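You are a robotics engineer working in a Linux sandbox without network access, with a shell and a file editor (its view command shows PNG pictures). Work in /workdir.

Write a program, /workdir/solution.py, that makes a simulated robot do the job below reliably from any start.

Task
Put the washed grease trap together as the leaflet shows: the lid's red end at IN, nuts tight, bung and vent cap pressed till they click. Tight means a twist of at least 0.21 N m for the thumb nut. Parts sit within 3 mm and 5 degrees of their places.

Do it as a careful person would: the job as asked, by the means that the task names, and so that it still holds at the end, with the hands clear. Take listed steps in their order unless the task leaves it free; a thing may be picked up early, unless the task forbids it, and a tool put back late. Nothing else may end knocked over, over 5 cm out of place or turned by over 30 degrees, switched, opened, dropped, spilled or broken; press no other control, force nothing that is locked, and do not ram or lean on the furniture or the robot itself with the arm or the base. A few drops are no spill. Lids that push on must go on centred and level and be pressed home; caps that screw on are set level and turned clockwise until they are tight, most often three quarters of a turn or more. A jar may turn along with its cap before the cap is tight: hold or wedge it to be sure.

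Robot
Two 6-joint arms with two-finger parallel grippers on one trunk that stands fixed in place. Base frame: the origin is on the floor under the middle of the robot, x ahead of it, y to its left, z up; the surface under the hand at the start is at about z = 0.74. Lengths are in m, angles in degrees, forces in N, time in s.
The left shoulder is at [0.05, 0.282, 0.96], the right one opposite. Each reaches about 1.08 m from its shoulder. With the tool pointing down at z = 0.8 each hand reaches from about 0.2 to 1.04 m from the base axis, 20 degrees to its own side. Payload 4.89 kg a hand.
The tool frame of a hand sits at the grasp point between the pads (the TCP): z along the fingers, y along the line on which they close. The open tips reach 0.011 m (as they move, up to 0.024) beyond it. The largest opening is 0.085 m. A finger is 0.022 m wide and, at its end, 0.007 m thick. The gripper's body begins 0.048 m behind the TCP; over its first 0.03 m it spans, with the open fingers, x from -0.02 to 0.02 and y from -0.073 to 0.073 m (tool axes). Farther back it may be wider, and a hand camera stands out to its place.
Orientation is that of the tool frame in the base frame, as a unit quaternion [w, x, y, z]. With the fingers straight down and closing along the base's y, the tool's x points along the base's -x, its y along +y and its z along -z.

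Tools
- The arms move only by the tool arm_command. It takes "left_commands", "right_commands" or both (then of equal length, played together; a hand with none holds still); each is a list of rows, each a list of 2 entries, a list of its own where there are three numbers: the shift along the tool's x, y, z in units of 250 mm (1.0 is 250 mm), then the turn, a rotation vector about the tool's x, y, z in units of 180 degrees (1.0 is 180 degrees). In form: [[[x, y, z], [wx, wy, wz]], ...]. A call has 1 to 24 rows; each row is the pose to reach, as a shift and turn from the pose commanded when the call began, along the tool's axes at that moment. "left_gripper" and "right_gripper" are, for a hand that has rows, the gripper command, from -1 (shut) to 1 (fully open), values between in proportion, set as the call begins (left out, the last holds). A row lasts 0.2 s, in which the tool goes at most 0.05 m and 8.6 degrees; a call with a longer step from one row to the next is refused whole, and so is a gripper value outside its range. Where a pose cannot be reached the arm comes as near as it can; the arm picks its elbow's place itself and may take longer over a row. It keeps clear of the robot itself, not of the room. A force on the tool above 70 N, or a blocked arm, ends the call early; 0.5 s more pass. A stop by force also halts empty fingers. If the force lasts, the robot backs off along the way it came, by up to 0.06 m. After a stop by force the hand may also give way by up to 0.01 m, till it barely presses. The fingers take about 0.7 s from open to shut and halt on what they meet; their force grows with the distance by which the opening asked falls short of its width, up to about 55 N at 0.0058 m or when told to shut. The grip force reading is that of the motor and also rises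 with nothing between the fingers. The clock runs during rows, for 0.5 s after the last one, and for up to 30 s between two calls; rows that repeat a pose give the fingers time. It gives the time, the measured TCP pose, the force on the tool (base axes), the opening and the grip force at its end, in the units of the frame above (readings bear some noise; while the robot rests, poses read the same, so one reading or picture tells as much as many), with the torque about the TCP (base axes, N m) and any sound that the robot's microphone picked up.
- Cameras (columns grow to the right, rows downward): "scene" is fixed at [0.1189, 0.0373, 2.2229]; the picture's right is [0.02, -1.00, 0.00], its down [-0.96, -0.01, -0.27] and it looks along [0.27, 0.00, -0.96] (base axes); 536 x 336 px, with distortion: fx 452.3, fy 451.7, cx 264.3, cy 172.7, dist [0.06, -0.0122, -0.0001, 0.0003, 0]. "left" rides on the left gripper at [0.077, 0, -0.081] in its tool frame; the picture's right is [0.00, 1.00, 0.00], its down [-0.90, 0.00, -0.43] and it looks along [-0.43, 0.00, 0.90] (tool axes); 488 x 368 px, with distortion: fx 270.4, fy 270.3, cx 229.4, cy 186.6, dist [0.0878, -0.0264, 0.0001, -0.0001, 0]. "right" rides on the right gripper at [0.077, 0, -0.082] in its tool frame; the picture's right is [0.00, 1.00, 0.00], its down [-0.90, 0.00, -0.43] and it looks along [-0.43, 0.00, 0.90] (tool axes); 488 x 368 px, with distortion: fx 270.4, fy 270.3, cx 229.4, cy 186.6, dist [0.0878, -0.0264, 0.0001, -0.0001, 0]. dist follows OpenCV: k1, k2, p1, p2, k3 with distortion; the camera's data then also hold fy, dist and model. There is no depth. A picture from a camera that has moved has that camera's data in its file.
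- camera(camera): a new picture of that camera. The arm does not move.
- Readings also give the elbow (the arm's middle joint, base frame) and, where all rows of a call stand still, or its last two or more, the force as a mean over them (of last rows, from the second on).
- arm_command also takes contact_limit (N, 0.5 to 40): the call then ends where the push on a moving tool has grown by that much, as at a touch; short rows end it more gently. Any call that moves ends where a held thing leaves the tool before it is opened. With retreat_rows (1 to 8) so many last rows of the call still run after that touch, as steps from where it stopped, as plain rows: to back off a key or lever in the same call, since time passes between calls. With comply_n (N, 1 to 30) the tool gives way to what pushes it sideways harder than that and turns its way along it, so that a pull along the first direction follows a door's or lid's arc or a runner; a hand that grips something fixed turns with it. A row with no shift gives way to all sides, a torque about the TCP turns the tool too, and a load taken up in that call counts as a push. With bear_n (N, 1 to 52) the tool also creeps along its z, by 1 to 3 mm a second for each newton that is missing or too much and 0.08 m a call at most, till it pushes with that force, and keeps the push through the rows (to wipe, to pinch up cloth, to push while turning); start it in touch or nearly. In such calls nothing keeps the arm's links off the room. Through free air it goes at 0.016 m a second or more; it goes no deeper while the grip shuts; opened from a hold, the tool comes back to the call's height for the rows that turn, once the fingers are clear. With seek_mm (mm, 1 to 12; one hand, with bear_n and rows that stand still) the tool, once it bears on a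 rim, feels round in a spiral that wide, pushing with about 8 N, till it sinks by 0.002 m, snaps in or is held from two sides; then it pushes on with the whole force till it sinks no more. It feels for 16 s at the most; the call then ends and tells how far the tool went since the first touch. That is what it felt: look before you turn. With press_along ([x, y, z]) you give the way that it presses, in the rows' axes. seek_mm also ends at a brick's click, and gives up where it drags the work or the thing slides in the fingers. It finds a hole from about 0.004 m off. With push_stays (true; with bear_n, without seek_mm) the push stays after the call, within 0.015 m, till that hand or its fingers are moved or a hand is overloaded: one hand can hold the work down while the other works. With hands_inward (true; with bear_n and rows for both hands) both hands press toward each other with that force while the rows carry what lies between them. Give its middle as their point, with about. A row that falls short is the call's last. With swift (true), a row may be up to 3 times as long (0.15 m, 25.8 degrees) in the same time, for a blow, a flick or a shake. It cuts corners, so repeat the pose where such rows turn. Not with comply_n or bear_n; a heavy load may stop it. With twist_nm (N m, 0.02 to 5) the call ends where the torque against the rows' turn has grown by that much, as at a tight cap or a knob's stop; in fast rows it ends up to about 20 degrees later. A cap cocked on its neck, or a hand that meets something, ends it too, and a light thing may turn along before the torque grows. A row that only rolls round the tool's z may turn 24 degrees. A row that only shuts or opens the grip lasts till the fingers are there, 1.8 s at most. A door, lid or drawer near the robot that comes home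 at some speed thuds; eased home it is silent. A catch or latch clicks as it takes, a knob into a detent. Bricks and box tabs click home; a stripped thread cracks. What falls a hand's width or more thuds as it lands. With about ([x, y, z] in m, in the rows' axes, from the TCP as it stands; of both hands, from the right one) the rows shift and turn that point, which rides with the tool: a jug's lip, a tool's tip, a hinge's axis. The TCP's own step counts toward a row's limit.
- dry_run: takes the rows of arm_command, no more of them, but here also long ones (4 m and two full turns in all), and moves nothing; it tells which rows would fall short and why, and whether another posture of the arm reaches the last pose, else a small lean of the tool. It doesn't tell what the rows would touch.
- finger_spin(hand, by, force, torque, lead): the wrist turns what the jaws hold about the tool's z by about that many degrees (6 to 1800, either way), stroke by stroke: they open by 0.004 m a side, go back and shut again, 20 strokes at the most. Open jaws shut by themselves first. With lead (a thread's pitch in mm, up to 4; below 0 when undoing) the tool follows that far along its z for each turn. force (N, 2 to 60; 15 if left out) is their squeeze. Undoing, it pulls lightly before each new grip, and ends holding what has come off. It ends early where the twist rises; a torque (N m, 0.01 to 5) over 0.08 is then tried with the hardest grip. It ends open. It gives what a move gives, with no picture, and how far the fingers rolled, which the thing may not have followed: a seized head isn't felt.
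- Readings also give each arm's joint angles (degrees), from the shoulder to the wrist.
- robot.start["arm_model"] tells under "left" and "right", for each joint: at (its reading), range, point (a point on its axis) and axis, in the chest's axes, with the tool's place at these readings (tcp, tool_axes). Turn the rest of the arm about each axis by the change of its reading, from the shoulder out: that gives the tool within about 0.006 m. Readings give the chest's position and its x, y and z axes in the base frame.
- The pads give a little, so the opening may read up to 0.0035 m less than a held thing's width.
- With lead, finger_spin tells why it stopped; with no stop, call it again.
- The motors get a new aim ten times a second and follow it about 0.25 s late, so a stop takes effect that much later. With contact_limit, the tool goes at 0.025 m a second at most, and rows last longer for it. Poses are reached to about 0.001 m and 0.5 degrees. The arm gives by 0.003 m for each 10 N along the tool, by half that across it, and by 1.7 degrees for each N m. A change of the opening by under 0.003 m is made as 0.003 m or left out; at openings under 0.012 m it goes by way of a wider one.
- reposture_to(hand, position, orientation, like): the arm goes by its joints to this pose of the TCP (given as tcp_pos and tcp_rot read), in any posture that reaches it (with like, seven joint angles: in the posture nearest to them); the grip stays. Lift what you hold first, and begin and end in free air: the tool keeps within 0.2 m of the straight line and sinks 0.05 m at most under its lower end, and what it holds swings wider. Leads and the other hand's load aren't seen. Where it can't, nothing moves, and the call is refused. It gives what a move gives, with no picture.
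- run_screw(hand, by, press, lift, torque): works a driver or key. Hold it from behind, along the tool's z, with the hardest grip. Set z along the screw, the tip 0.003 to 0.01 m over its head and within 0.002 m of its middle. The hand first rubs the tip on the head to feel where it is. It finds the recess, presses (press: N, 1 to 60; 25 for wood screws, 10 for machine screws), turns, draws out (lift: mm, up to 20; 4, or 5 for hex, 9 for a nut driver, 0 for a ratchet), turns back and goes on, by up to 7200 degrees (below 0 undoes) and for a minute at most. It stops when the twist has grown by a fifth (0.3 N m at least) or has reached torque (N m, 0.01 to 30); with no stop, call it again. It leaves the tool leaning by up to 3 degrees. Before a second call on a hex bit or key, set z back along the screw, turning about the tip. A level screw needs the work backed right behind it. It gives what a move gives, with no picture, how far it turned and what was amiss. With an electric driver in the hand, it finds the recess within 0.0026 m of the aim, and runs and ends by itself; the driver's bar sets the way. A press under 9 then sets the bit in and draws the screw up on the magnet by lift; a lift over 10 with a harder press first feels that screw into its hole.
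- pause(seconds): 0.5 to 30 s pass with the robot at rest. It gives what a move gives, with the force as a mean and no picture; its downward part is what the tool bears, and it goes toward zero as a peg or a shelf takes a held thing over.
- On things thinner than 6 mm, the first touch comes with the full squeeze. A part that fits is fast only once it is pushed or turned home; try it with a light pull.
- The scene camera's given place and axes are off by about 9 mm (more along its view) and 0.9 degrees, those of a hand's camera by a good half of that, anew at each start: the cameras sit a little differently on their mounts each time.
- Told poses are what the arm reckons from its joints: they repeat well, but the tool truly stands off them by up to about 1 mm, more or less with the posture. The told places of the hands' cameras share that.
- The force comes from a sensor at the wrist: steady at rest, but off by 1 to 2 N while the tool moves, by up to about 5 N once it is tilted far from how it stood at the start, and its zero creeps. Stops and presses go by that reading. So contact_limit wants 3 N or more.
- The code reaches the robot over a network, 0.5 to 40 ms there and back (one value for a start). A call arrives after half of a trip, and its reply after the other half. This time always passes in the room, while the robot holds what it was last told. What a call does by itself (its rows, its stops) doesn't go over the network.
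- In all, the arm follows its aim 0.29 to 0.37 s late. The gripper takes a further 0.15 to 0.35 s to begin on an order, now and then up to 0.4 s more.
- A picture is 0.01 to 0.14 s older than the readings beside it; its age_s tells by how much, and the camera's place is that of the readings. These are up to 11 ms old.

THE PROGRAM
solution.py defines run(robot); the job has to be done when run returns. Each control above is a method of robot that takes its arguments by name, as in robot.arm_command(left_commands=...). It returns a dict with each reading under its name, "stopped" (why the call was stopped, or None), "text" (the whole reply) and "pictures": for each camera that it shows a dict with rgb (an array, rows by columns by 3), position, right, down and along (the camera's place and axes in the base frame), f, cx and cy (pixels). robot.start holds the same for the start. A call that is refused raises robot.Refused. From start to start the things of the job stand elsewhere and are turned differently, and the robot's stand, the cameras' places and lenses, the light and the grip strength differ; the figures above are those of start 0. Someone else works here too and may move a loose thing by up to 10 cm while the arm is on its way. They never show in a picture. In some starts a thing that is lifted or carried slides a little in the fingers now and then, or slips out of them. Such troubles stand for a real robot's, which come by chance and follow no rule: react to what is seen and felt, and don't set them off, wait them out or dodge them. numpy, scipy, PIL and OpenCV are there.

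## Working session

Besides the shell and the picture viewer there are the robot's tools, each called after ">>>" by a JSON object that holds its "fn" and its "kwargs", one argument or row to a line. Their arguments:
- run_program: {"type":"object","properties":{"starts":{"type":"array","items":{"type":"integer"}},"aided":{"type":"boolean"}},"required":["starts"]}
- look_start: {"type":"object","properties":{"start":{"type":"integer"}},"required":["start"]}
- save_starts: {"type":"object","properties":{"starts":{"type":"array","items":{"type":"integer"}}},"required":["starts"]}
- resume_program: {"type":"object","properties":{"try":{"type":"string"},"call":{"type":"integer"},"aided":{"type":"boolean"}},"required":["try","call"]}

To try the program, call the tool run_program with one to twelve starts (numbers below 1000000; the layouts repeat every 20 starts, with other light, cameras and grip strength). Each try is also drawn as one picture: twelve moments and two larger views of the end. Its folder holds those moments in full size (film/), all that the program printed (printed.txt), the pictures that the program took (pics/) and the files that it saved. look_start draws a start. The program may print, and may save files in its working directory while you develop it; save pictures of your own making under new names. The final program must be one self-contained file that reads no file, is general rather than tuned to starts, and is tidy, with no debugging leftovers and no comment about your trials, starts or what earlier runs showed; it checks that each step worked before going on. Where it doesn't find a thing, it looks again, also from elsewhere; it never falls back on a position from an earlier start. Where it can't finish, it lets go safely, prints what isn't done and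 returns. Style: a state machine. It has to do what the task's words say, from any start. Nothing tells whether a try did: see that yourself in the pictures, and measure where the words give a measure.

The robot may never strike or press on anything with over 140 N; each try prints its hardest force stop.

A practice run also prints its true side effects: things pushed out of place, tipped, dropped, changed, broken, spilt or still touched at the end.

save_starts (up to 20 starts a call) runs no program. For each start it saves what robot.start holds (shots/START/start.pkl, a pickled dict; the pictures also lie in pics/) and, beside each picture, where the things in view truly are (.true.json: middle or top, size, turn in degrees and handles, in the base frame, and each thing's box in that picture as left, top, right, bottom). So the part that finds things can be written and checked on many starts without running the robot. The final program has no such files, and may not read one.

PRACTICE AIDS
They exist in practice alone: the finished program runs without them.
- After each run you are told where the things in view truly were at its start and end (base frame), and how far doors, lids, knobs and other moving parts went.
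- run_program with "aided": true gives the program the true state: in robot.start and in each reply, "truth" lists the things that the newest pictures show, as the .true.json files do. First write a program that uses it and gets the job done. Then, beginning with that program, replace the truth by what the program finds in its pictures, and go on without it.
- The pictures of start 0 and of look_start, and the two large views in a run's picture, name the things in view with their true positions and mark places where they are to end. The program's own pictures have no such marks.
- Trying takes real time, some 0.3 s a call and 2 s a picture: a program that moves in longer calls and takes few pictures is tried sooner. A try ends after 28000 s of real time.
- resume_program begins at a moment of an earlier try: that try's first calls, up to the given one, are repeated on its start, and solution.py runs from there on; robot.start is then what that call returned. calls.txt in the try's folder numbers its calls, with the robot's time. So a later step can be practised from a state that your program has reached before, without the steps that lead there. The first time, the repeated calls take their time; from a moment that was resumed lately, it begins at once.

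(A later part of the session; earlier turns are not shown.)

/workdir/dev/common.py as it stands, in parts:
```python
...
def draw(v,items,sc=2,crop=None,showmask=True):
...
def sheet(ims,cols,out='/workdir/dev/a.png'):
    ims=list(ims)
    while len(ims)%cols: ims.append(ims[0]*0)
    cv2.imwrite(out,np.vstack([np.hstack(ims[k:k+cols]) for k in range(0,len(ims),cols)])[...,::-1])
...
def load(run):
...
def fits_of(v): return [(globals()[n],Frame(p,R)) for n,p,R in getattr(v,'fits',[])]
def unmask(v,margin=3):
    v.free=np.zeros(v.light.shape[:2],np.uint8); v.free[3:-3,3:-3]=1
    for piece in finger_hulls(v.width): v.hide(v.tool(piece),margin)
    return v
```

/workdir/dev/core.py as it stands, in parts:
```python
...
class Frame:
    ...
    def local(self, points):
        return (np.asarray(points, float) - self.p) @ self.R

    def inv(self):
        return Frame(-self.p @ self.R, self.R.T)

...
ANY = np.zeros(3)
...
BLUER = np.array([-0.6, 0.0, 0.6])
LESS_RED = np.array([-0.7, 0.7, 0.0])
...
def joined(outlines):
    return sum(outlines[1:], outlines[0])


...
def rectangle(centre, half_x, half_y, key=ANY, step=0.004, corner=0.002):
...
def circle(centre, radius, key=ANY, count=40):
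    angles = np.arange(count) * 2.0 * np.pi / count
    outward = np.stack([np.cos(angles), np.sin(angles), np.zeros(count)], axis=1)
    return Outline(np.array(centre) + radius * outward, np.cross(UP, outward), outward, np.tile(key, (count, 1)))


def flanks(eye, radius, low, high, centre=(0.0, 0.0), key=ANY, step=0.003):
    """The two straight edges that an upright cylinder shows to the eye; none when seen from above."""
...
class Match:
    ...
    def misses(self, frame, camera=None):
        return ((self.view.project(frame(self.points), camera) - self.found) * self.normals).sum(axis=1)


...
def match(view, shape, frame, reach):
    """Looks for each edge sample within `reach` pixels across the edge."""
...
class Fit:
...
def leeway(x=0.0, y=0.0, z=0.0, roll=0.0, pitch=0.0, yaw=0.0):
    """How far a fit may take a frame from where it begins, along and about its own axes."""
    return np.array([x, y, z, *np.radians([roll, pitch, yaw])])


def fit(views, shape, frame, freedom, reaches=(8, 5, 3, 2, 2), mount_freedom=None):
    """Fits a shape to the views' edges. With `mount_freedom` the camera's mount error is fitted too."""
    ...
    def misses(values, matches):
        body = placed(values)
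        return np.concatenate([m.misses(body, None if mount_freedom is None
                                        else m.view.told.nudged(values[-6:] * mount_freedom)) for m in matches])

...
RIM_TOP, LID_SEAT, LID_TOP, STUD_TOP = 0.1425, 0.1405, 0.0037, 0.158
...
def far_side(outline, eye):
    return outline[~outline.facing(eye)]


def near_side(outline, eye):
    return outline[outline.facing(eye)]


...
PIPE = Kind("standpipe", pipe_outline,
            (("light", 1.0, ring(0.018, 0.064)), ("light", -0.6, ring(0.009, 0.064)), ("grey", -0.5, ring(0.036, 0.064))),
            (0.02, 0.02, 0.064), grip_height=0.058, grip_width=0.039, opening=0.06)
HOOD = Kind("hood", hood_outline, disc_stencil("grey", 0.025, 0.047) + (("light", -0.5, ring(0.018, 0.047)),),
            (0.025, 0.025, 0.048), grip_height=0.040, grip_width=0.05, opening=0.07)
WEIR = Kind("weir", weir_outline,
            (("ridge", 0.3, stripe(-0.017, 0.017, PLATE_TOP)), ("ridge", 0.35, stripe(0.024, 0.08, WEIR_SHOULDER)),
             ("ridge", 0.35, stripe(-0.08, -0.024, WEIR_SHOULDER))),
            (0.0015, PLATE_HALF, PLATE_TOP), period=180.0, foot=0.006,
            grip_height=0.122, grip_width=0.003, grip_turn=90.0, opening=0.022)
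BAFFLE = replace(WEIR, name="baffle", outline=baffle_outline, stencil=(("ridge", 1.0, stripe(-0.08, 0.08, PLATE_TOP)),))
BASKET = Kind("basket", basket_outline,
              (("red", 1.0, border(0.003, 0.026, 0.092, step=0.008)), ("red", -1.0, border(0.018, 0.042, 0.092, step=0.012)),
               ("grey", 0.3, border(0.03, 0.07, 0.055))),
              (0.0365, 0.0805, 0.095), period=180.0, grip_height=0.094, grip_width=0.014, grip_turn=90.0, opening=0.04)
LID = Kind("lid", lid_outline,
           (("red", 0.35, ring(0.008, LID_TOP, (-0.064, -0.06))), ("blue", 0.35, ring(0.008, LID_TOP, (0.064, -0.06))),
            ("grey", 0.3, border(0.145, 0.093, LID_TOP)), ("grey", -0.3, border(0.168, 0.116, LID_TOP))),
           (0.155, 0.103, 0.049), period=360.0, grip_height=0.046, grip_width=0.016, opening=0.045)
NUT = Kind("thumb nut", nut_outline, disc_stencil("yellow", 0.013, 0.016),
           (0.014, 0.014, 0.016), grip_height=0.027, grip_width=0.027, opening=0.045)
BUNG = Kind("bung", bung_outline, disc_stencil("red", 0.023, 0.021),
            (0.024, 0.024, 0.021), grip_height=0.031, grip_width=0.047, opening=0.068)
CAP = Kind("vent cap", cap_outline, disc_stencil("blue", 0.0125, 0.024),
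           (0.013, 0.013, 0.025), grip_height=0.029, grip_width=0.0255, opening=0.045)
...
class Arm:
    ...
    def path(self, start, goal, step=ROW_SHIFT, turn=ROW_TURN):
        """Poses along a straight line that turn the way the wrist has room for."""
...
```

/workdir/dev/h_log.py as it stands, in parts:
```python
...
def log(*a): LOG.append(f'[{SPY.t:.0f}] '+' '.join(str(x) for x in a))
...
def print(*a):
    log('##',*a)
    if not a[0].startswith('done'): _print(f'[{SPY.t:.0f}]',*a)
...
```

```bash
cd /workdir && cat > dev/lg.py <<'EOF'
import sys,re
run=sys.argv[1]; a=float(sys.argv[2]) if len(sys.argv)>2 else 0; b=float(sys.argv[3]) if len(sys.argv)>3 else 1e9
L=open(f'/workdir/runs/{run}/log.txt').read().splitlines(); out=[]; best=None
for l in L:
    m=re.match(r'\[(\d+)\] *(.*)',l)
    if not m or not a<=int(m[1])<=b: continue
    s=re.sub(r' +',' ',m[2]).replace('[ ','[').replace(' ]',']').replace('-0. ','0 ').replace('-0.]','0]').replace('. ',' ').replace('.]',']').strip()
    if s in('next_step','grip','carry','insert','check','tighten') or s.startswith('## done'): continue
    if s.startswith('fit') and out and out[-1][0]==m[1] and out[-1][1].split()[:2]==s.split()[:2]:
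        if float(s.split()[2].split('/')[0])>float(out[-1][1].split()[2].split('/')[0])+.03: out[-1]=(m[1],s+' *')
        continue
    out.append((m[1],s))
for t,s in out: print(t,s[:150])
EOF
python3 dev/lg.py 012_start313 90 560; python3 dev/lg.py 012_start313 1430
```

```text
94 feel True [95.1 0 132.2] F=[0.3 0.1 2.3] T=[-3 3 0]
96 bear 25.0 [94.2 0 122.2] F=[2.5 -0.5 19.1] T=[-12 -3 0]
97 approach hood on the standpipe
97 plan right yaw 30 pitch 0.0 cost 5
110 fit hood 0.94/64 d=[0.4 -0.9 0] 0.0 err [0.2 -0.7 0]
116 fit hood 0.79/64 d=[0.6 -0.2 0] 0.0 err [-0.3 -1.2 0]
125 fit hood 0.89/39 d=[0.4 -0.6 -0.2] 0.0 err [0.2 -0.3 0.1]
125 fit gasket 0.92/78 d=[0 0.3 0] 0.0 err [0.6 -1.7 0] -0.0
132 feel False [95 -0.3 122.9] F=[0.6 0.2 0.9] T=[-2 10 1]
134 feel True [95.2 -0.5 98.4] F=[0.5 0.4 0.9] T=[-5 9 0]
148 feel True [95.2 -0.1 130.4] F=[0.6 -0.3 2.2] T=[2 5 1]
149 bear 5.0 [95.2 -0.1 130.3] F=[0.9 -0.7 5.1] T=[0 4 2]
150 approach weir in the middle slot
150 plan left yaw 329 pitch 0.0 cost 5
164 fit weir 0.80/100 d=[1.5 1.2 0] -0.1 err [0.7 1.8 0] 0.0
169 fit weir 0.65/100 d=[0 0.3 0] -0.6 err [1.1 1.8 0] -0.6
177 fit weir 0.62/34 d=[-0.6 -3 0] 0.0 err [-6.8 -0.1 0] 0.2 *
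177 fit gasket 0.98/143 d=[-1.9 -0.8 0] 0.0 err [-0.8 1.3 0] -0.0
182 feel True [-1.2 -6.6 264.5] F=[0.1 -0.3 -0.3] T=[-5 0 2]
183 bear 3.0 [-1.2 -6.4 264.3] F=[0 0.8 2.4] T=[-12 1 1]
190 feel True [-1.5 -4.2 264.5] F=[0.1 -0.6 -2.1] T=[10 0 0]
191 bear 3.0 [-1.5 -4.3 264.2] F=[0.1 0.1 1.9] T=[-21 3 1]
199 feel True [-1.1 -2.9 264.6] F=[0 -0.2 -1.7] T=[4 -1 1]
201 bear 3.0 [-1.2 -2.8 264.3] F=[-0.2 1.2 1.9] T=[-19 -3 1]
209 feel False [-1 -0.4 257.1] F=[-0.1 -0.5 -2.2] T=[8 -2 2]
210 feel False [-0.7 -0.7 229.9] F=[0.9 -0.3 -2.3] T=[6 -4 -3]
217 feel True [0 -0.2 126.8] F=[1.2 -1.7 2.2] T=[18 1 0]
224 feel True [-0.9 -0.2 157] F=[-0.6 -0.4 -0.2] T=[11 -10 1]
225 bear 5.0 [-0.7 -0.2 156.9] F=[-0.9 -1.6 4.2] T=[7 -11 1]
226 approach baffle in the slot towards OUT
226 plan left yaw 329 pitch 0.0 cost 8
236 fit baffle 0.80/94 d=[1.8 0.9 0] -0.3 err [0.3 0.5 0] -0.2 tilt 2
240 fit baffle 0.82/68 d=[0.3 0 0] 0.0 err [0.2 0.8 0] -0.2 tilt 2
248 fit baffle 0.97/32 d=[0.6 -0.5 0] 0.0 err [-1 1.9 0.4] 0.7
248 fit gasket 0.97/115 d=[0.2 0 0] 0.1 err [-0.9 1.1 0] 0.1
256 feel False [45.9 0 256.8] F=[0 -0.4 -2.1] T=[6 0 1]
257 feel False [46 -0.9 229.8] F=[0.7 -0.7 -2.2] T=[11 10 2]
264 feel True [45.9 -0.5 126.6] F=[0.3 0.1 -2.3] T=[1 4 1]
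270 feel True [45.4 0.6 157.2] F=[0.1 -0.2 0.2] T=[8 2 3]
272 bear 5.0 [45.7 0.5 157.1] F=[0.2 -1.4 4.5] T=[7 3 2]
273 approach baffle in the slot towards IN
273 plan left yaw 329 pitch 0.0 cost 4
281 fit baffle 0.85/94 d=[0.2 0.8 0] -0.2 err [0.3 -0.2 0] -0.2 tilt 2
287 fit baffle 0.83/68 d=[0.3 0.1 0] -0.2 err [0.5 0.1 0] -0.4 tilt 2
297 fit baffle 0.88/33 d=[0.5 0.1 0] 0.0 err [0.4 1.2 6.2] 0.4 *
297 fit gasket 0.92/129 d=[-0.1 -0.3 0] -0.1 err [-0.6 1.2 0] -0.0
306 feel False [-43.3 -0.3 256.7] F=[-0.6 0.3 -2] T=[-4 -9 2]
308 feel False [-43.3 -0.5 228.8] F=[0.2 -0.1 -2.4] T=[1 4 3]
314 feel True [-43.7 0.4 126.2] F=[-0.1 -0.1 -2.2] T=[3 0 0]
321 feel True [-44.5 -1 157.2] F=[0 -0.6 0.1] T=[16 0 2]
322 bear 5.0 [-44.4 -1 157.1] F=[-0.3 -1.8 4.4] T=[10 -2 1]
323 approach basket on its ledges
323 plan left yaw 360 pitch 0.0 cost 20
333 fit basket 0.91/110 d=[0.2 -1.3 0] 0.6 err [-1.2 2 -0.5] 0.3
338 fit basket 0.60/95 d=[0.3 -0.4 0] -0.0 err [-1.6 2.2 -0.5] 0.2
346 fit basket 0.85/64 d=[1.1 -0.7 -1] 0.1 err [-1.1 1.7 0.6] 0.4
346 fit gasket 1.00/44 d=[0 -0.1 0] -0.1 err [-0.5 1.2 0] -0.1
356 feel False [-93.7 1 229.4] F=[0.9 -0.6 -1.8] T=[10 15 2]
357 feel False [-93.6 0.7 202.4] F=[-0.4 -1 -2.1] T=[15 -6 2]
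362 feel True [-97.9 1 134.9] F=[0.9 -0.1 -1.4] T=[13 12 -1]
369 feel True [-99.9 0 158.2] F=[0.4 -0.4 -0.6] T=[8 5 1]
370 bear 5.0 [-99.8 0 158.1] F=[0.5 -2 6.1] T=[4 9 1]
371 approach lid with its red end at IN
371 plan left yaw 11 pitch 0.0 cost 7
377 fit gasket 0.98/121 d=[-0.8 -0.2 0] 0.1 err [2 0.3 0] 0.0
388 fit lid 0.86/85 d=[-2.1 1 0] -0.1 err [0.1 1.5 -0.5] 0.2
393 fit lid 0.85/46 d=[-1.8 0.2 0] 0.0 err [1.9 1.7 -0.5] 0.2
407 fit lid 0.85/49 d=[-1.6 1.1 0.2] -0.1 err [-1.5 0.8 -0.5] 0.3 *
414 feel True [-3.1 -1.3 202.7] F=[0 -0.5 -4.9] T=[13 -4 0]
416 bear 6.0 [-3.1 -1.7 202.5] F=[0.3 1.2 0.2] T=[-33 9 2]
421 feel True [-1 -0.3 202.3] F=[0.1 -1.1 -5] T=[3 -1 1]
423 bear 6.0 [-0.9 -0.2 202.3] F=[-0.1 -1.4 -1.2] T=[52 -4 0]
430 feel True [-4 -1.1 202.5] F=[-0.1 -0.3 -4.9] T=[-5 -9 2]
432 bear 6.0 [-3.9 -1.2 202.3] F=[0 -0.3 3.3] T=[-46 -5 2]
439 feel True [-2.1 -0.1 202.6] F=[0.1 -0.4 -4.8] T=[9 -7 -4]
441 bear 6.0 [-2.1 0.1 202.6] F=[0 0 -1.5] T=[42 -7 2]
448 feel True [-2.8 -2.5 202.5] F=[0.9 -0.7 -5.8] T=[13 12 1]
450 bear 6.0 [-2.7 -2.4 202.4] F=[0.6 0 0] T=[-20 3 0]
457 feel True [-0.3 -1.1 202.5] F=[0.8 -0.9 -5] T=[5 3 0]
459 bear 6.0 [0 -0.8 202] F=[0.9 -0.2 0.8] T=[18 -6 4]
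466 feel True [-4.8 -0.9 202.7] F=[-0.3 -1.5 -3.7] T=[30 -12 2]
468 bear 6.0 [-4.7 -0.8 202.4] F=[-0.4 -0.2 -0.1] T=[-8 -22 -3]
474 feel True [-1 0.6 202.5] F=[0.7 0 -6.1] T=[0 12 1]
476 bear 6.0 [-0.6 0.4 202.4] F=[0.8 -1 -0.3] T=[25 32 6]
483 feel True [-4.2 -2.7 202.5] F=[-0.4 -0.4 -5.5] T=[7 -4 2]
485 bear 6.0 [-4.2 -2.6 202.4] F=[-0.1 -1.2 2.6] T=[-45 6 4]
491 feel True [-4.3 0.5 202.2] F=[-0.4 0 -5.3] T=[2 -5 2]
493 bear 6.0 [-4.3 0.7 202.1] F=[-0.1 -0.9 2.3] T=[-44 5 3]
500 feel True [-0.8 -2.8 202.4] F=[-0.3 0.1 -5.6] T=[1 0 1]
502 bear 6.0 [-0.7 -2.7 202.4] F=[0 -0.3 1.3] T=[-47 2 -6]
509 feel True [-2.5 1.8 202.2] F=[0.1 -0.2 -5.7] T=[4 2 1]
511 bear 6.0 [-2.8 1.6 202.2] F=[0.1 0 -0.8] T=[6 16 -4]
518 feel True [-2 -3.8 202.3] F=[0.8 -0.7 -5.5] T=[10 15 3]
520 bear 6.0 [-2.1 -4.2 202.3] F=[-0.1 0 -0.9] T=[16 -10 0]
528 feel False [1.4 -1.1 192.9] F=[-0.1 -0.4 -5.1] T=[6 1 0]
529 feel True [1.5 -1.3 186.4] F=[0.4 0.3 -4.7] T=[4 -1 2]
536 feel True [0.1 -0.3 213.1] F=[0.8 -0.2 0.4] T=[4 10 1]
537 bear 5.0 [0.1 -0.4 213] F=[0.6 -1.4 4.9] T=[1 13 1]
538 approach thumb nut 1 tight
538 plan left yaw 30 pitch 0.0 cost 3
556 fit nut 0.73/56 d=[0.1 0.8 0] 0.0 err [-1 1.4 0]
1433 fit bung 0.90/40 d=[-1 1.9 0] 0.0 err [-0.3 1.5 -0.5]
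1438 fit bung 0.72/40 d=[-0.1 0.4 0] 0.0 err [-0.1 1.9 -0.5]
1447 fit bung 0.87/30 d=[-3.4 1.1 -1.3] 0.0 err [-0.8 1.4 1.1] *
1447 fit lid 0.63/61 d=[-0.9 -1.8 0] 0.2 err [-2 1.4 0] 0.2
1455 feel False [-99.1 0.6 171.3] F=[1.3 -0.8 0.2] T=[3.1 16 2]
1456 feel True [-99.1 0.5 170.9] F=[0.6 -0.3 1] T=[3 7 1]
1458 bear 20.0 [-99.1 0.9 170.5] F=[0.3 -4.3 19.3] T=[-9 13 2]
1472 feel True [-100.3 -0.4 183.6] F=[1.5 -0.3 1.9] T=[3.1 21 1]
1474 bear 25.0 [-100.2 -0.1 183.2] F=[1.1 -5.2 24.3] T=[-12.9 20 0]
1476 bear 38.0 [-100.1 -0.7 182.2] F=[1.2 -7.9 38] T=[-22.9 24.1 1] snap
1477 ## bung clicked in: the left arm fell short of its aim
1477 recover
1478 inspect
1484 fit lid 0.79/272 d=[0.2 0.7 0] -0.3 err [1.3 1.9 0] -0.1
1493 feel True [-99.4 -0.5 182.4] F=[1.6 -0.2 1.5] T=[5.9 26 1]
1494 bear 5.0 [-99.4 -0.1 182.4] F=[1 -1 5.1] T=[3 21 4]
1495 approach vent cap clicked on
1495 plan left yaw 330 pitch 0.0 cost 7
1507 fit cap 0.92/52 d=[-2.6 1.4 0] 0.0 err [1.7 1.5 -0.5]
1515 fit cap 0.56/52 d=[0.4 -0.2 0] 0.0 err [1.3 1.5 -0.5]
1524 fit cap 0.90/29 d=[3.7 1.1 -5] 0.0 err [-2.1 1 5.5]
1524 fit lid 0.72/65 d=[0.6 0.6 0] -0.2 err [0.4 1.9 0] -0.3
1530 feel True [98.1 -2.8 189.1] F=[1.6 0.1 0.7] T=[9.9 19 1]
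1531 bear 6.0 [98.3 -2.2 188.6] F=[4.4 0.9 4.8] T=[8 5 1]
1532 feel True [98.7 -2.3 187.7] F=[2 1.3 -0.1] T=[8 9 -1]
1534 bear 20.0 [99.2 -1.7 175] F=[6.1 0.3 19.7] T=[-1.1 16 2]
1547 feel True [99.3 0.1 194.4] F=[1.1 -0.1 2.1] T=[-0.1 15 1]
1549 bear 25.0 [99.7 0.3 192.9] F=[-1.5 -4.4 25.3] T=[-19.1 10.9 7] snap
1550 withdraw
1554 ## the grease trap is put together
```

```bash
cd /workdir && python3 dev/lg.py 012_start316 130 520 | grep -v "fit gasket\|plan"; python3 dev/lg.py 012_start319 200 480 | grep -v "fit gasket\|plan"; grep -h "spin" runs/012_start31[36]/log.txt | cut -c1-70 | tr '\n' ';' | sed 's/the twist at the wrist rose to the torque/TQ/g'
```

```text
130 fit hood 0.76/39 d=[0 -0.3 0.9] 0.0 err [0.2 1 -0.1]
139 feel False [94.8 -0.5 121.4] F=[0.7 0.1 -0.4] T=[-0.7 8 0]
141 feel True [94.9 -0.2 98.3] F=[1.4 -0.4 0.6] T=[3.9 21.9 2]
156 feel True [95.3 -0.7 129.7] F=[0.8 -0.4 0.8] T=[3.5 11.9 0]
157 bear 5.0 [95.3 -0.7 129.7] F=[1.5 -0.9 4.1] T=[0.5 12 1]
158 approach weir in the middle slot
168 fit weir 0.86/100 d=[0.2 -0.1 0] 0.0 err [-0.2 -0.7 0] -0.4
173 fit weir 0.68/100 d=[-0.1 0 0] -0.2 err [-0.1 -0.8 0] -0.6
181 fit weir 0.91/34 d=[-0.9 0.1 0] 0.0 err [0.8 -0.1 0.2] 0.3
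192 feel False [-0.6 1 257] F=[0.9 -0.5 -1.7] T=[5.5 10.8 2]
193 feel False [-0.9 0.5 229.2] F=[1.1 -0.2 -2.4] T=[3.7 14.8 0]
200 feel True [-0.8 0.9 125.9] F=[1.4 -0.6 1.2] T=[-14.6 9.7 4]
207 feel True [0.1 -0.2 157.5] F=[1.5 0.2 0.5] T=[-4 21.2 0]
209 bear 5.0 [-0.2 -0.2 157.4] F=[1.8 -0.6 5.8] T=[-7.1 19.3 1]
210 approach baffle in the slot towards OUT
220 fit baffle 0.90/94 d=[-0.2 0.3 0] 0.0 err [0.5 -2.7 0] -0.4 tilt 2
225 fit baffle 0.75/65 d=[0.3 0.1 0] 0.0 err [0.6 -2.4 0] -0.3 tilt 2
235 fit baffle 0.80/30 d=[-1.4 0.5 0] 0.0 err [0.1 -1.1 0.2] 0.4
244 feel True [43.8 1.6 263.5] F=[0.7 0.1 -1.6] T=[8.2 3.6 -2]
246 bear 3.0 [43.8 1.9 263.6] F=[0.5 -0.2 0.1] T=[33.6 12.5 2]
253 feel True [44.3 -1.3 263.8] F=[1.2 -0.2 -2] T=[-0.3 16 0]
254 bear 3.0 [44.4 -1.5 263.5] F=[1.5 0.9 3.4] T=[-48.7 8.2 5]
262 feel False [44.4 0.4 256.7] F=[0.4 0.2 -2.3] T=[-2.8 4.1 0]
264 feel False [44.4 0.7 229.2] F=[0.5 -0.1 -2.4] T=[2.2 3.9 2]
271 feel True [44 0.2 125.8] F=[0.9 -0.2 -1.6] T=[2.5 9.9 1]
278 feel True [44.9 0.4 157.8] F=[1.1 -0.4 0.9] T=[1.7 14.9 1]
279 bear 5.0 [44.8 0.4 157.8] F=[1.6 -0.9 4.3] T=[1.6 11.9 -1]
280 approach baffle in the slot towards IN
289 fit baffle 0.89/94 d=[-0.4 0.1 0] -0.1 err [0.3 -0.5 0] 0.4
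295 fit baffle 0.68/64 d=[0 0.3 0] -0.2 err [0.6 -0.5 0] 0.2
304 fit baffle 0.73/30 d=[-0.8 0.4 0] 0.0 err [0.4 -0.9 0.2] 0.2
314 feel False [-45.8 -0.9 256.5] F=[0.6 0.6 -3.5] T=[-8.7 7.4 0]
316 feel False [-45.9 -0.6 229.4] F=[0.6 -0.2 -2.7] T=[2.3 5.9 2]
322 feel True [-46 -0.7 125.9] F=[1.5 -0.2 -2] T=[-0.4 13 3]
330 feel True [-45 0.1 157.6] F=[0.8 0.1 0.3] T=[-0.5 11 -1]
331 bear 5.0 [-45.1 0.1 157.5] F=[1.9 -1 5.4] T=[-3.6 9.2 -1]
332 approach basket on its ledges
343 fit basket 0.98/116 d=[-0.9 -0.9 0] 0.1 err [-0.7 -0.7 -0.5] 0.5
349 fit basket 0.79/96 d=[0.2 -0.1 0] 0.2 err [-0.8 -0.5 -0.5] 0.7
358 fit basket 0.82/62 d=[-0.2 -0.1 0.1] -0.2 err [-0.3 -0.5 0.1] 0.4
368 feel False [-96 0.1 228.1] F=[0.5 0.1 -2.8] T=[-1.7 6.1 0]
370 feel False [-95.7 -0.1 200.4] F=[0.6 -0.2 -2.2] T=[1.4 7.9 0]
375 feel True [-99.8 0.5 134.1] F=[0.6 0.2 -2.5] T=[5.6 13.8 0]
382 feel True [-99.1 -0.6 158.7] F=[1 -0.3 0.9] T=[3.4 9.9 -1]
384 bear 5.0 [-99.1 -0.6 158.7] F=[1.8 -1.6 5.6] T=[7.4 8.7 0]
384 approach lid with its red end at IN
405 fit lid 0.86/86 d=[-0.3 0.5 0] 0.0 err [-1.2 0.3 -0.5] -0.5
411 fit lid 0.89/53 d=[-2.1 -0.2 0] 0.1 err [1 0.1 -0.5] -0.4
426 fit lid 0.82/56 d=[-2.2 -0.2 0.2] -0.0 err [1.4 0.5 -0.1] 0.2
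434 feel False [1.8 0.5 194] F=[0.8 -0.8 -5.3] T=[6.4 9.7 -1]
436 feel True [1.6 0.3 187] F=[0.4 -0.4 -4.4] T=[7.1 2.7 1]
443 feel True [0.5 0.1 214] F=[0.2 -1.3 2.1] T=[11.2 3.5 2]
444 bear 5.0 [0.5 0.1 213.9] F=[0 -1.5 5.7] T=[7.3 6.7 3]
445 approach thumb nut 1 tight
464 fit nut 0.71/56 d=[1 -0.3 0] 0.0 err [-1.9 0.5 0]
468 fit nut 1.00/56 d=[-0.2 0.3 0] 0.0 err [-1.6 0.7 0]
478 fit nut 1.00/42 d=[0.1 -0.2 -0.5] 0.0 err [-1.4 1.2 0.6] tilt 1
478 fit lid 1.00/45 d=[0.7 1.9 0] 0.1 err [-1.4 1.7 0] -0.6
483 feel True [110.5 94.4 184.1] F=[-0.7 -1.3 0.9] T=[2.7 -7.1 0]
485 bear 6.0 [110.4 94.2 183.8] F=[-0.7 -2.6 6] T=[-3.7 8.2 1]
493 feel True [110.9 95.8 185.3] F=[0.2 -0.9 0.7] T=[13 0.4 2]
495 bear 6.0 [110.9 95.8 185.3] F=[-0.3 -1.6 4.6] T=[11.1 1.5 1]
503 feel False [109.5 93.3 179.7] F=[0.1 -0.9 0.3] T=[12.9 -2.6 1]
504 feel True [109.7 93.4 178.3] F=[0.3 -0.6 0.8] T=[13.9 -2.6 3]
508 fit nut 0.79/56 d=[-0.6 -1.3 -0.2] 0.0 err [-1.4 0.3 0.2]
202 feel True [95.3 -0.6 129.5] F=[-0.6 0 1.2] T=[0.9 -8 1]
204 bear 5.0 [95.3 -0.6 129.5] F=[-0.1 -1 5] T=[0.9 -12 1]
204 approach weir in the middle slot
213 fit weir 1.00/100 d=[0.2 -0.1 0] -0.2 err [1.2 -0.9 0] 0.3
219 fit weir 0.72/100 d=[-0.1 0.1 0] -0.1 err [1.3 -1 0] 0.2
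227 fit weir 0.82/39 d=[-0.8 -0.7 0] 0.0 err [0.8 -1.1 0.9] -0.4
237 feel False [-1.2 0 256.5] F=[-0.2 -0.9 -1.6] T=[14 -4.2 1]
239 feel False [-0.9 -0.3 229.5] F=[-0.1 -0.3 -1.4] T=[4.9 -11.1 2]
245 feel True [-1.4 0.1 126] F=[-0.2 -0.2 -0.1] T=[21.8 -14.3 6]
252 feel True [-0.5 -0.1 157.7] F=[-0.5 -0.5 1.3] T=[6.9 -8.1 2]
254 bear 5.0 [-0.6 -0.1 157.6] F=[-0.3 -0.9 4.7] T=[6.9 -11.1 3]
255 approach baffle in the slot towards OUT
263 fit baffle 0.93/94 d=[0 0 0] 0.0 err [1.2 -2.8 0] 0.4 tilt 2
270 fit baffle 0.87/66 d=[0.1 0.1 0] -0.1 err [1.2 -2.7 0] 0.3 tilt 2
278 fit baffle 0.75/34 d=[-1.1 0.2 0] 0.0 err [0.8 -1 6.6] -0.2 *
287 feel False [44.3 0.6 262.2] F=[-0.7 -0.7 -2.1] T=[10.8 -12.2 0]
288 feel False [44.1 1 234.6] F=[-1.1 -0.6 -1.9] T=[8.8 -17.1 0]
295 feel True [43.4 1.3 125.9] F=[-0.7 -0.5 -1.8] T=[8.8 -15.1 2]
302 feel True [45.1 -0.5 157.7] F=[-0.2 -0.6 1.3] T=[6.9 -5.1 1]
304 bear 5.0 [45.1 -0.5 157.7] F=[0.3 -0.9 4.8] T=[5.9 -7.1 2]
305 approach baffle in the slot towards IN
313 fit baffle 0.93/94 d=[0.3 0.6 0] -0.3 err [1.6 -0.3 0] 0.1
319 fit baffle 0.90/66 d=[-0.4 -0.3 0] -0.0 err [1.3 -0.7 0] 0.1
329 fit baffle 0.81/32 d=[-1.4 0.6 0] 0.0 err [1.9 -0.8 1] -0.3
337 feel True [-46.1 0.3 264.1] F=[-0.7 -0.4 -2.6] T=[3.9 -11 0]
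338 bear 3.0 [-46.1 0.1 264.1] F=[-0.2 -1.4 2.3] T=[40.8 -17.5 -4]
349 feel False [-45.6 -2.2 257.4] F=[-0.6 -0.7 -2.2] T=[6.9 -9.1 2]
351 feel False [-45.7 -1.3 229.9] F=[-0.5 -0.6 -2.2] T=[8.9 -8.1 1]
357 feel True [-46 -1.2 126.7] F=[-0.6 -0.5 -1.8] T=[7.9 -10.1 0]
364 feel True [-45 0.5 157.6] F=[-0.3 -0.3 0.3] T=[6.9 -6.1 0]
366 bear 5.0 [-45.2 0.5 157.5] F=[0.8 -1.4 5.7] T=[4.9 -10.1 2]
367 approach basket on its ledges
378 fit basket 0.96/112 d=[1 0.1 0] -0.1 err [-0.2 -1.3 -0.5] -0.5
382 fit basket 0.61/95 d=[0.2 0 0] -0.3 err [-0.1 -1.1 -0.5] -0.7
391 fit basket 0.85/61 d=[-1 -0.3 -0.3] 0.1 err [-0.1 -0.8 0.4] 0.1
400 feel False [-96.6 0.2 228.3] F=[-0.4 -0.3 -2] T=[3.9 -8 0]
401 feel False [-96.6 0.9 200.5] F=[-0.8 0 -1.6] T=[-1.2 -14 1]
406 feel True [-101 1.1 134.1] F=[-0.8 -0.7 -1.4] T=[9.9 -12.1 1]
413 feel True [-99.3 -0.3 158.7] F=[0 -0.7 1.7] T=[9.9 -6.1 1]
415 bear 5.0 [-99.3 -0.3 158.7] F=[0.4 -1 4.9] T=[9.9 -8.1 1]
416 approach lid with its red end at IN
436 fit lid 0.78/87 d=[-2.1 -0.5 0] 0.0 err [2.1 -0.4 -0.5] 0.1
442 fit lid 0.88/52 d=[0 0.1 0] 0.1 err [2.1 -0.4 -0.5] 0.2
456 fit lid 0.80/56 d=[0.3 -0.1 0.3] 0.1 err [1.9 -0.2 -0.5] 0.0
464 feel False [-1 -0.5 194.4] F=[-2.2 0.8 -5.7] T=[3.1 11 14]
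466 feel True [-1.2 0.4 187.3] F=[0.4 0.1 -5.7] T=[3.1 9 0]
473 feel True [0.9 -0.9 213.9] F=[0.4 -0.1 0.7] T=[3.1 6 1]
474 bear 5.0 [0.9 -0.9 213.8] F=[0.4 -0.5 3.2] T=[3.1 10 -1]
475 approach thumb nut 1 tight
[656]    spin 1050.0 None [111.9  94.5 177.8] F=[-0.1 -0.7 -0.3] T=[11;[718]    spin 900.0 None [111.7  93.9 175.3] F=[ 0.4 -0.1  0. ] T=[3. ;[753]    spin 205.0 TQ asked fo;[876]    spin 1060.0 None [-107.8  -94.2  177.7] F=[ 0.2 -0.1  0.4] T=;[939]    spin 900.0 None [-107.7  -93.9  175.2] F=[ 0.4 -0.6 -0.3] T=[;[973]    spin 204.0 TQ asked fo;[1094]    spin 1050.0 None [-108.2   93.8  177. ] F=[ 0.3 -0.9 -0.2] T;[1157]    spin 900.0 None [-108.6   94.1  176.6] F=[ 0.4 -0.6  0.4] T=;[1191]    spin 205.0 TQ asked f;[1312]    spin 1050.0 None [111.1 -94.9 177.7] F=[ 0.9 -0.8  0.3] T=[1;[1377]    spin 900.0 None [111.7 -94.8 176. ] F=[ 1.4  0.1 -0.3] T=[-1;[1412]    spin 205.0 TQ asked f;[584]    spin 1040.0 None [108.8  91.8 174.1] F=[ 0.7 -0.3  1. ] T=[4.;[648]    spin 900.0 None [108.8  92.  172.6] F=[ 0.6 -1.1  0. ] T=[14.;[685]    spin 226.0 TQ asked fo;[820]    spin 1050.0 None [-109.   -94.6  177.2] F=[-0.4 -0.4 -0.3] T=;[885]    spin 900.0 None [-110.1  -94.5  175.2] F=[-0.4 -0.2 -0.9] T=[;[921]    spin 200.0 TQ asked fo;[1054]    spin 1050.0 None [-111.2   93.2  176.6] F=[-0.2 -0.4  0.6] T;[1120]    spin 910.0 None [-111.2   93.3  174.5] F=[ 0.4 -0.4  1.1] T=;[1155]    spin 200.0 TQ asked f;[1356]    spin 1050.0 None [107.1 -97.  174.7] F=[ 0.6 -0.5  1.9] T=[7;[1422]    spin 900.0 None [107.3 -96.9 172.7] F=[ 0.9 -1.   1. ] T=[16;[1458]    spin 201.0 TQ asked f;
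```

```bash
cd /workdir && grep -oh "SLID [a-z ]*\[[^]]*\] tilt [0-9]* yaw [-0-9.]*" runs/010_*/printed.txt | sed 's/  */ /g'; cd dev; cat > t15.py <<'EOF'
from t12 import *
KN={'standpipe':PIPE,'pipe hood':HOOD,'weir plate':WEIR,'baffle plate':BAFFLE,'scrap basket':BASKET,'grease trap lid':LID,'thumb nut':NUT,'inspection bung':BUNG,'vent cap':CAP}
def near(v,r=.11):
    c=[t for t in v.truth if t['name'] in KN]
    c=[t for t in c if np.linalg.norm((t['centre']-v.tool.p)[:2])<.02 and abs(t['centre'][2]-v.tool.p[2])<r]
    return c[0] if c else None
def pairs(pat='01[12]_*'):
    for d in sorted(glob.glob('/workdir/runs/'+pat)):
        V=load(os.path.basename(d))
        for i,(a,b) in enumerate(zip(V,V[1:])):
            if a.state=='grip' and b.state=='carry' and near(a) and near(b): yield d[-3:],V[i-1],a,b
if __name__=='__main__':
  o=[]
  for s,h,a,b in pairs():
    ta,tb=near(a),near(b); d=(b.tool.local(tb['centre'])-a.tool.local(ta['centre']))*1e3
    if abs(d[0])>1.5 or abs(d[2])>1.5: o.append(f"{s} {ta['name'][-6:]} {d.round(1)} tilt {tb['tilt']}")
    else: o.append('.')
  print(' '.join(o))
EOF
python3 t15.py; cat > s4.py <<'EOF'
from t15 import *
ims=[]
for s,h,a,b in pairs():
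    if near(a)['name']=='grease trap lid' and s in('313','316'):
        ims+=[draw(v,fits_of(v)[:1],sc=2)[100:,100:900] for v in(h,a,b)]
sheet([cv2.resize(i,None,fx=.8,fy=.8,interpolation=3) for i in ims],3)
EOF
python3 s4.py
```

```text
SLID vent cap high [ 0.1 0.3 -2. ] tilt 0 yaw -2.0
SLID vent cap carried [ 0.3 -0.1 -2.9] tilt 0 yaw -2.0
SLID weir plate carried [-0.4 1.3 7.1] tilt 0 yaw 0.0
SLID weir plate carried [-0. -0.2 4.7] tilt 0 yaw 0.0
SLID vent cap high [ 0.8 -1.7 -0.9] tilt 0 yaw 0.0
. . . . . . . . rt0 mb nut [-0.2  1.1 63.3] tilt 0 . . . 307 ndpipe [ 4.3 -0.8  9.8] tilt 2 . . . . . . . . . . . . . . . . . . . . . . . . . . . . . . . . . . . . . . . .
```

View /workdir/dev/a.png

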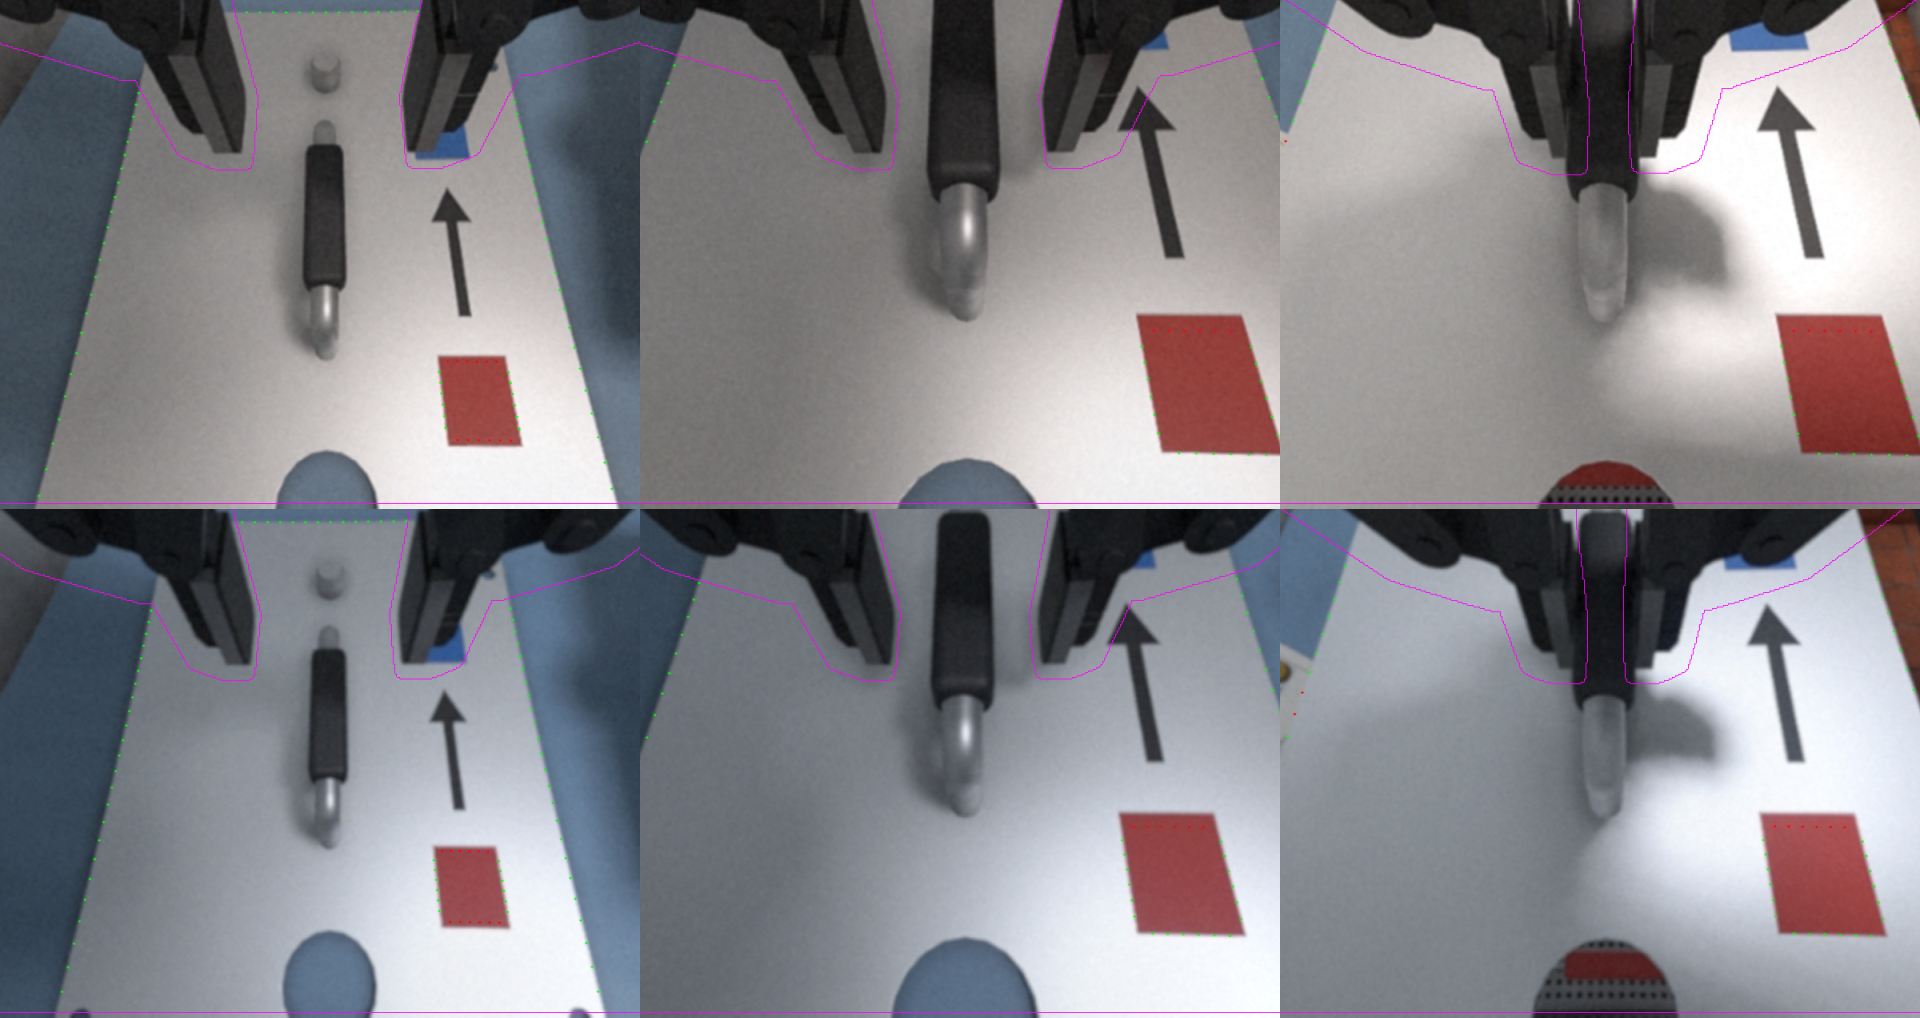

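```bash
cd /workdir/dev && cat > s5.py <<'EOF'
from t15 import *
ims={}
for s,h,a,b in pairs('012_start31[369]'):
    t=near(a); k=KN[t['name']]
    if k in(PIPE,HOOD,NUT,BUNG,CAP,BASKET) and (k,s) not in ims and s!='319':
        ga=fits_of(a)[0]; held=a.tool.inv()@ga[1]; unmask(b)
        sc=2 if k is BASKET else 3
        ims[k,s]=[draw(a,[ga],sc=sc,crop=(320,330)),draw(b,[(ga[0],b.tool@held)],sc=sc,crop=(320,330))]
rows=[ims[k,s][j] for k in(PIPE,HOOD,NUT,BUNG,CAP,BASKET) for s,j in(('313',0),('313',1),('316',1))]
sheet([rows[3*i+j] for j in range(3) for i in range(6)],6)
EOF
python3 s5.py
```

```text
(no output)
```

View /workdir/dev/a.png

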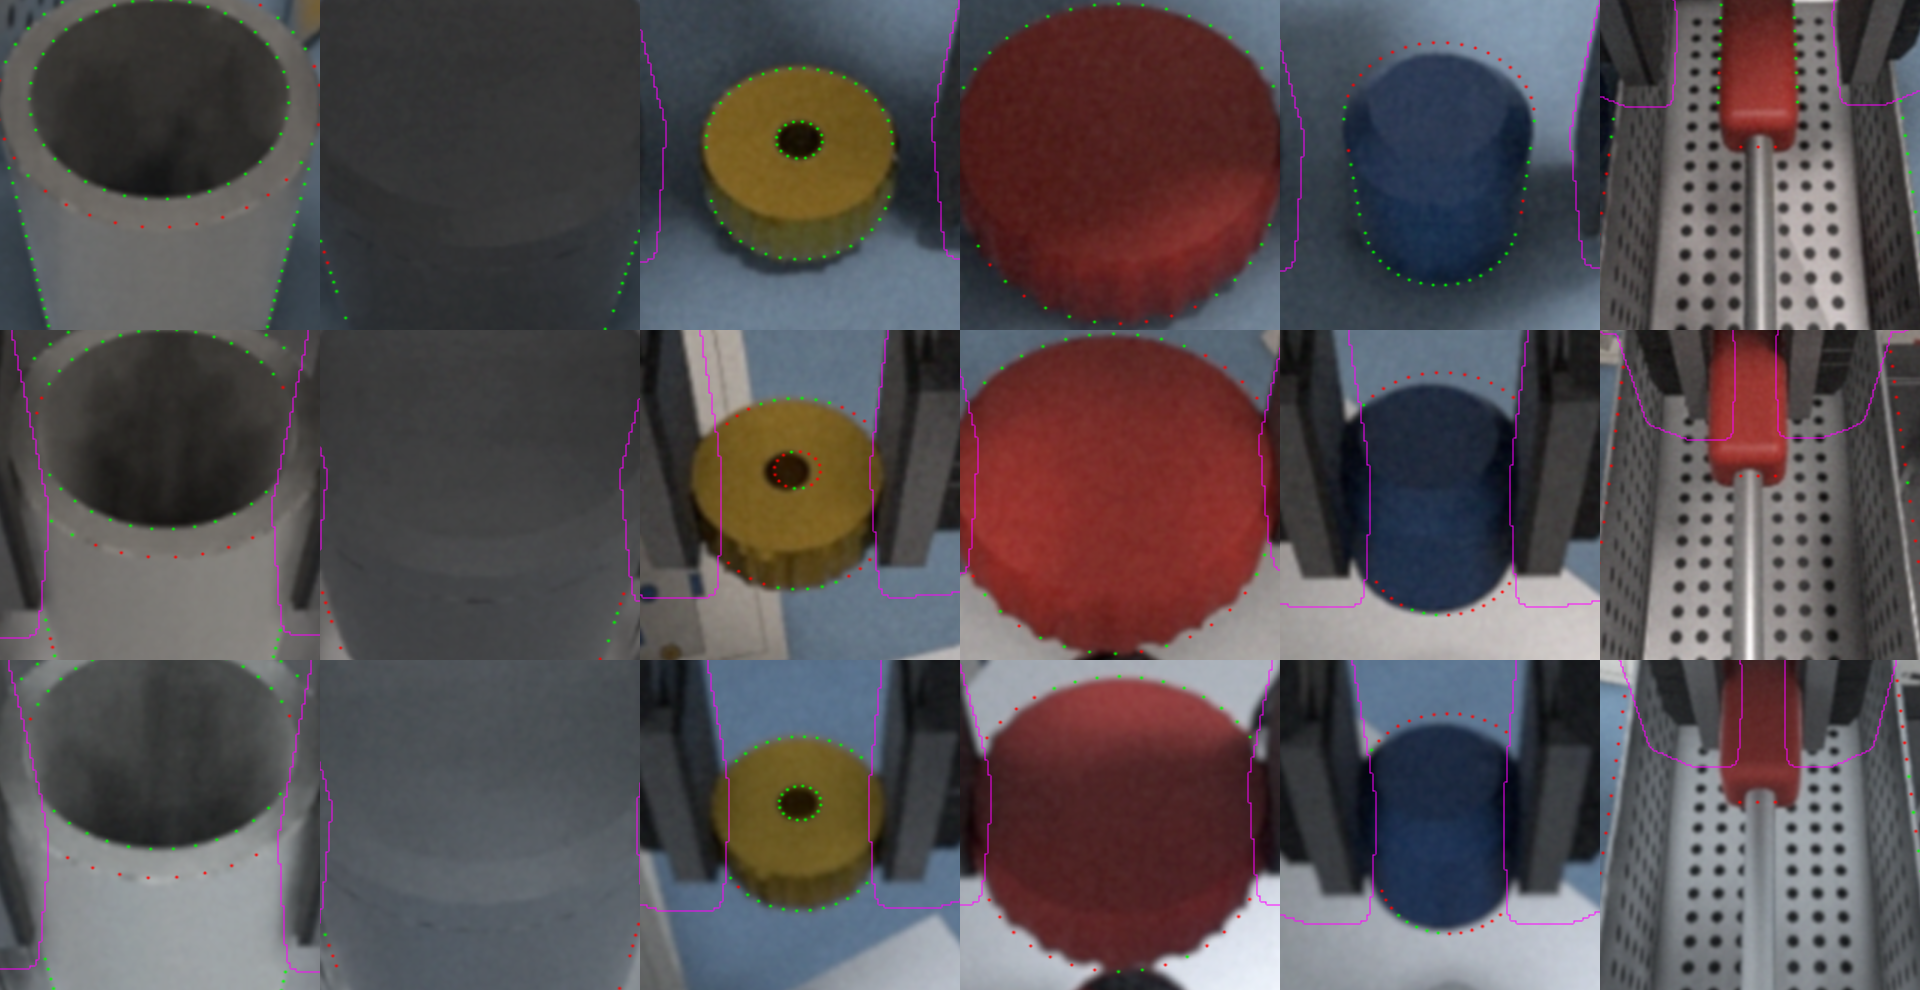

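```bash
cd /workdir/dev && cat > t16.py <<'EOF'
from t15 import *
P=list(pairs())
def vs(kind):
    out=[]
    for s,h,a,b in P:
        if KN[near(a)['name']] is kind:
            for v in(h,a,b): unmask(v); out.append((v,fits_of(v)[0][1] if v is not b else b.tool@a.tool.inv()@fits_of(a)[0][1]))
    return out
def rms(V,shape,fr=leeway(.003,.003,yaw=.5)):
    e=[]
    for v,f in V:
        r=fit([v],shape,f,fr,(8,5,3,2)); m=match(v,shape,r.frame,3); e.append(np.minimum(np.abs(m.misses(r.frame)),1.5)[m.weights>.3])
    return np.concatenate(e).mean()
L=vs(LID)
def lid(hx=.016,cx=.064,hy=.014,cy=.0602,r=.018,bx=.1):
    return lambda eye: joined([rectangle((0,0,LID_TOP),.1548,.103,ANY,.008),rectangle((-cx,-cy,LID_TOP),hx,hy,LESS_RED),rectangle((cx,-cy,LID_TOP),hx,hy,-BLUER),circle((-bx,0,LID_TOP),r)])
p=dict(hx=.016,cx=.064,hy=.014,cy=.0602,r=.018,bx=.1)
for it in range(2):
  for k in p:
    c=[(rms(L,lid(**{**p,k:p[k]+d})),p[k]+d) for d in np.array([-4,-3,-2,-1,0,1,2,3,4])*(.0004 if it==0 else .0001)]; p[k]=min(c)[1]
  print({k:round(v*1e3,1) for k,v in p.items()},min(c)[0])
C=vs(CAP)
def cap(z=.0217,r=.0126,r0=.0122):
    return lambda eye:(far_side(circle((0,0,z),r,-BLUER),eye)+near_side(circle((0,0,0),r0,-BLUER),eye)+flanks(eye,r,.003,.019,key=-BLUER))
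p=dict(z=.0217,r=.0126,r0=.0122)
for it in range(2):
  for k in p:
    c=[(rms(C,cap(**{**p,k:p[k]+d}),leeway(.003,.003)),p[k]+d) for d in np.array([-4,-3,-2,-1,0,1,2,3,4])*(.0003 if it==0 else .0001)]; p[k]=min(c)[1]
  print({k:round(v*1e3,1) for k,v in p.items()},min(c)[0])
EOF
python3 t16.py
```

```text
{'hx': np.float64(16.8), 'cx': np.float64(65.6), 'hy': np.float64(14.0), 'cy': np.float64(60.2), 'r': np.float64(18.4), 'bx': np.float64(100.4)} 0.3390097700720622
{'hx': np.float64(17.2), 'cx': np.float64(65.4), 'hy': np.float64(14.0), 'cy': np.float64(60.2), 'r': np.float64(18.6), 'bx': np.float64(100.1)} 0.28418882195122447
{'z': np.float64(22.3), 'r': np.float64(12.6), 'r0': np.float64(12.2)} 0.5318148659292741
{'z': np.float64(22.2), 'r': np.float64(12.8), 'r0': np.float64(12.5)} 0.5042981089632081
```

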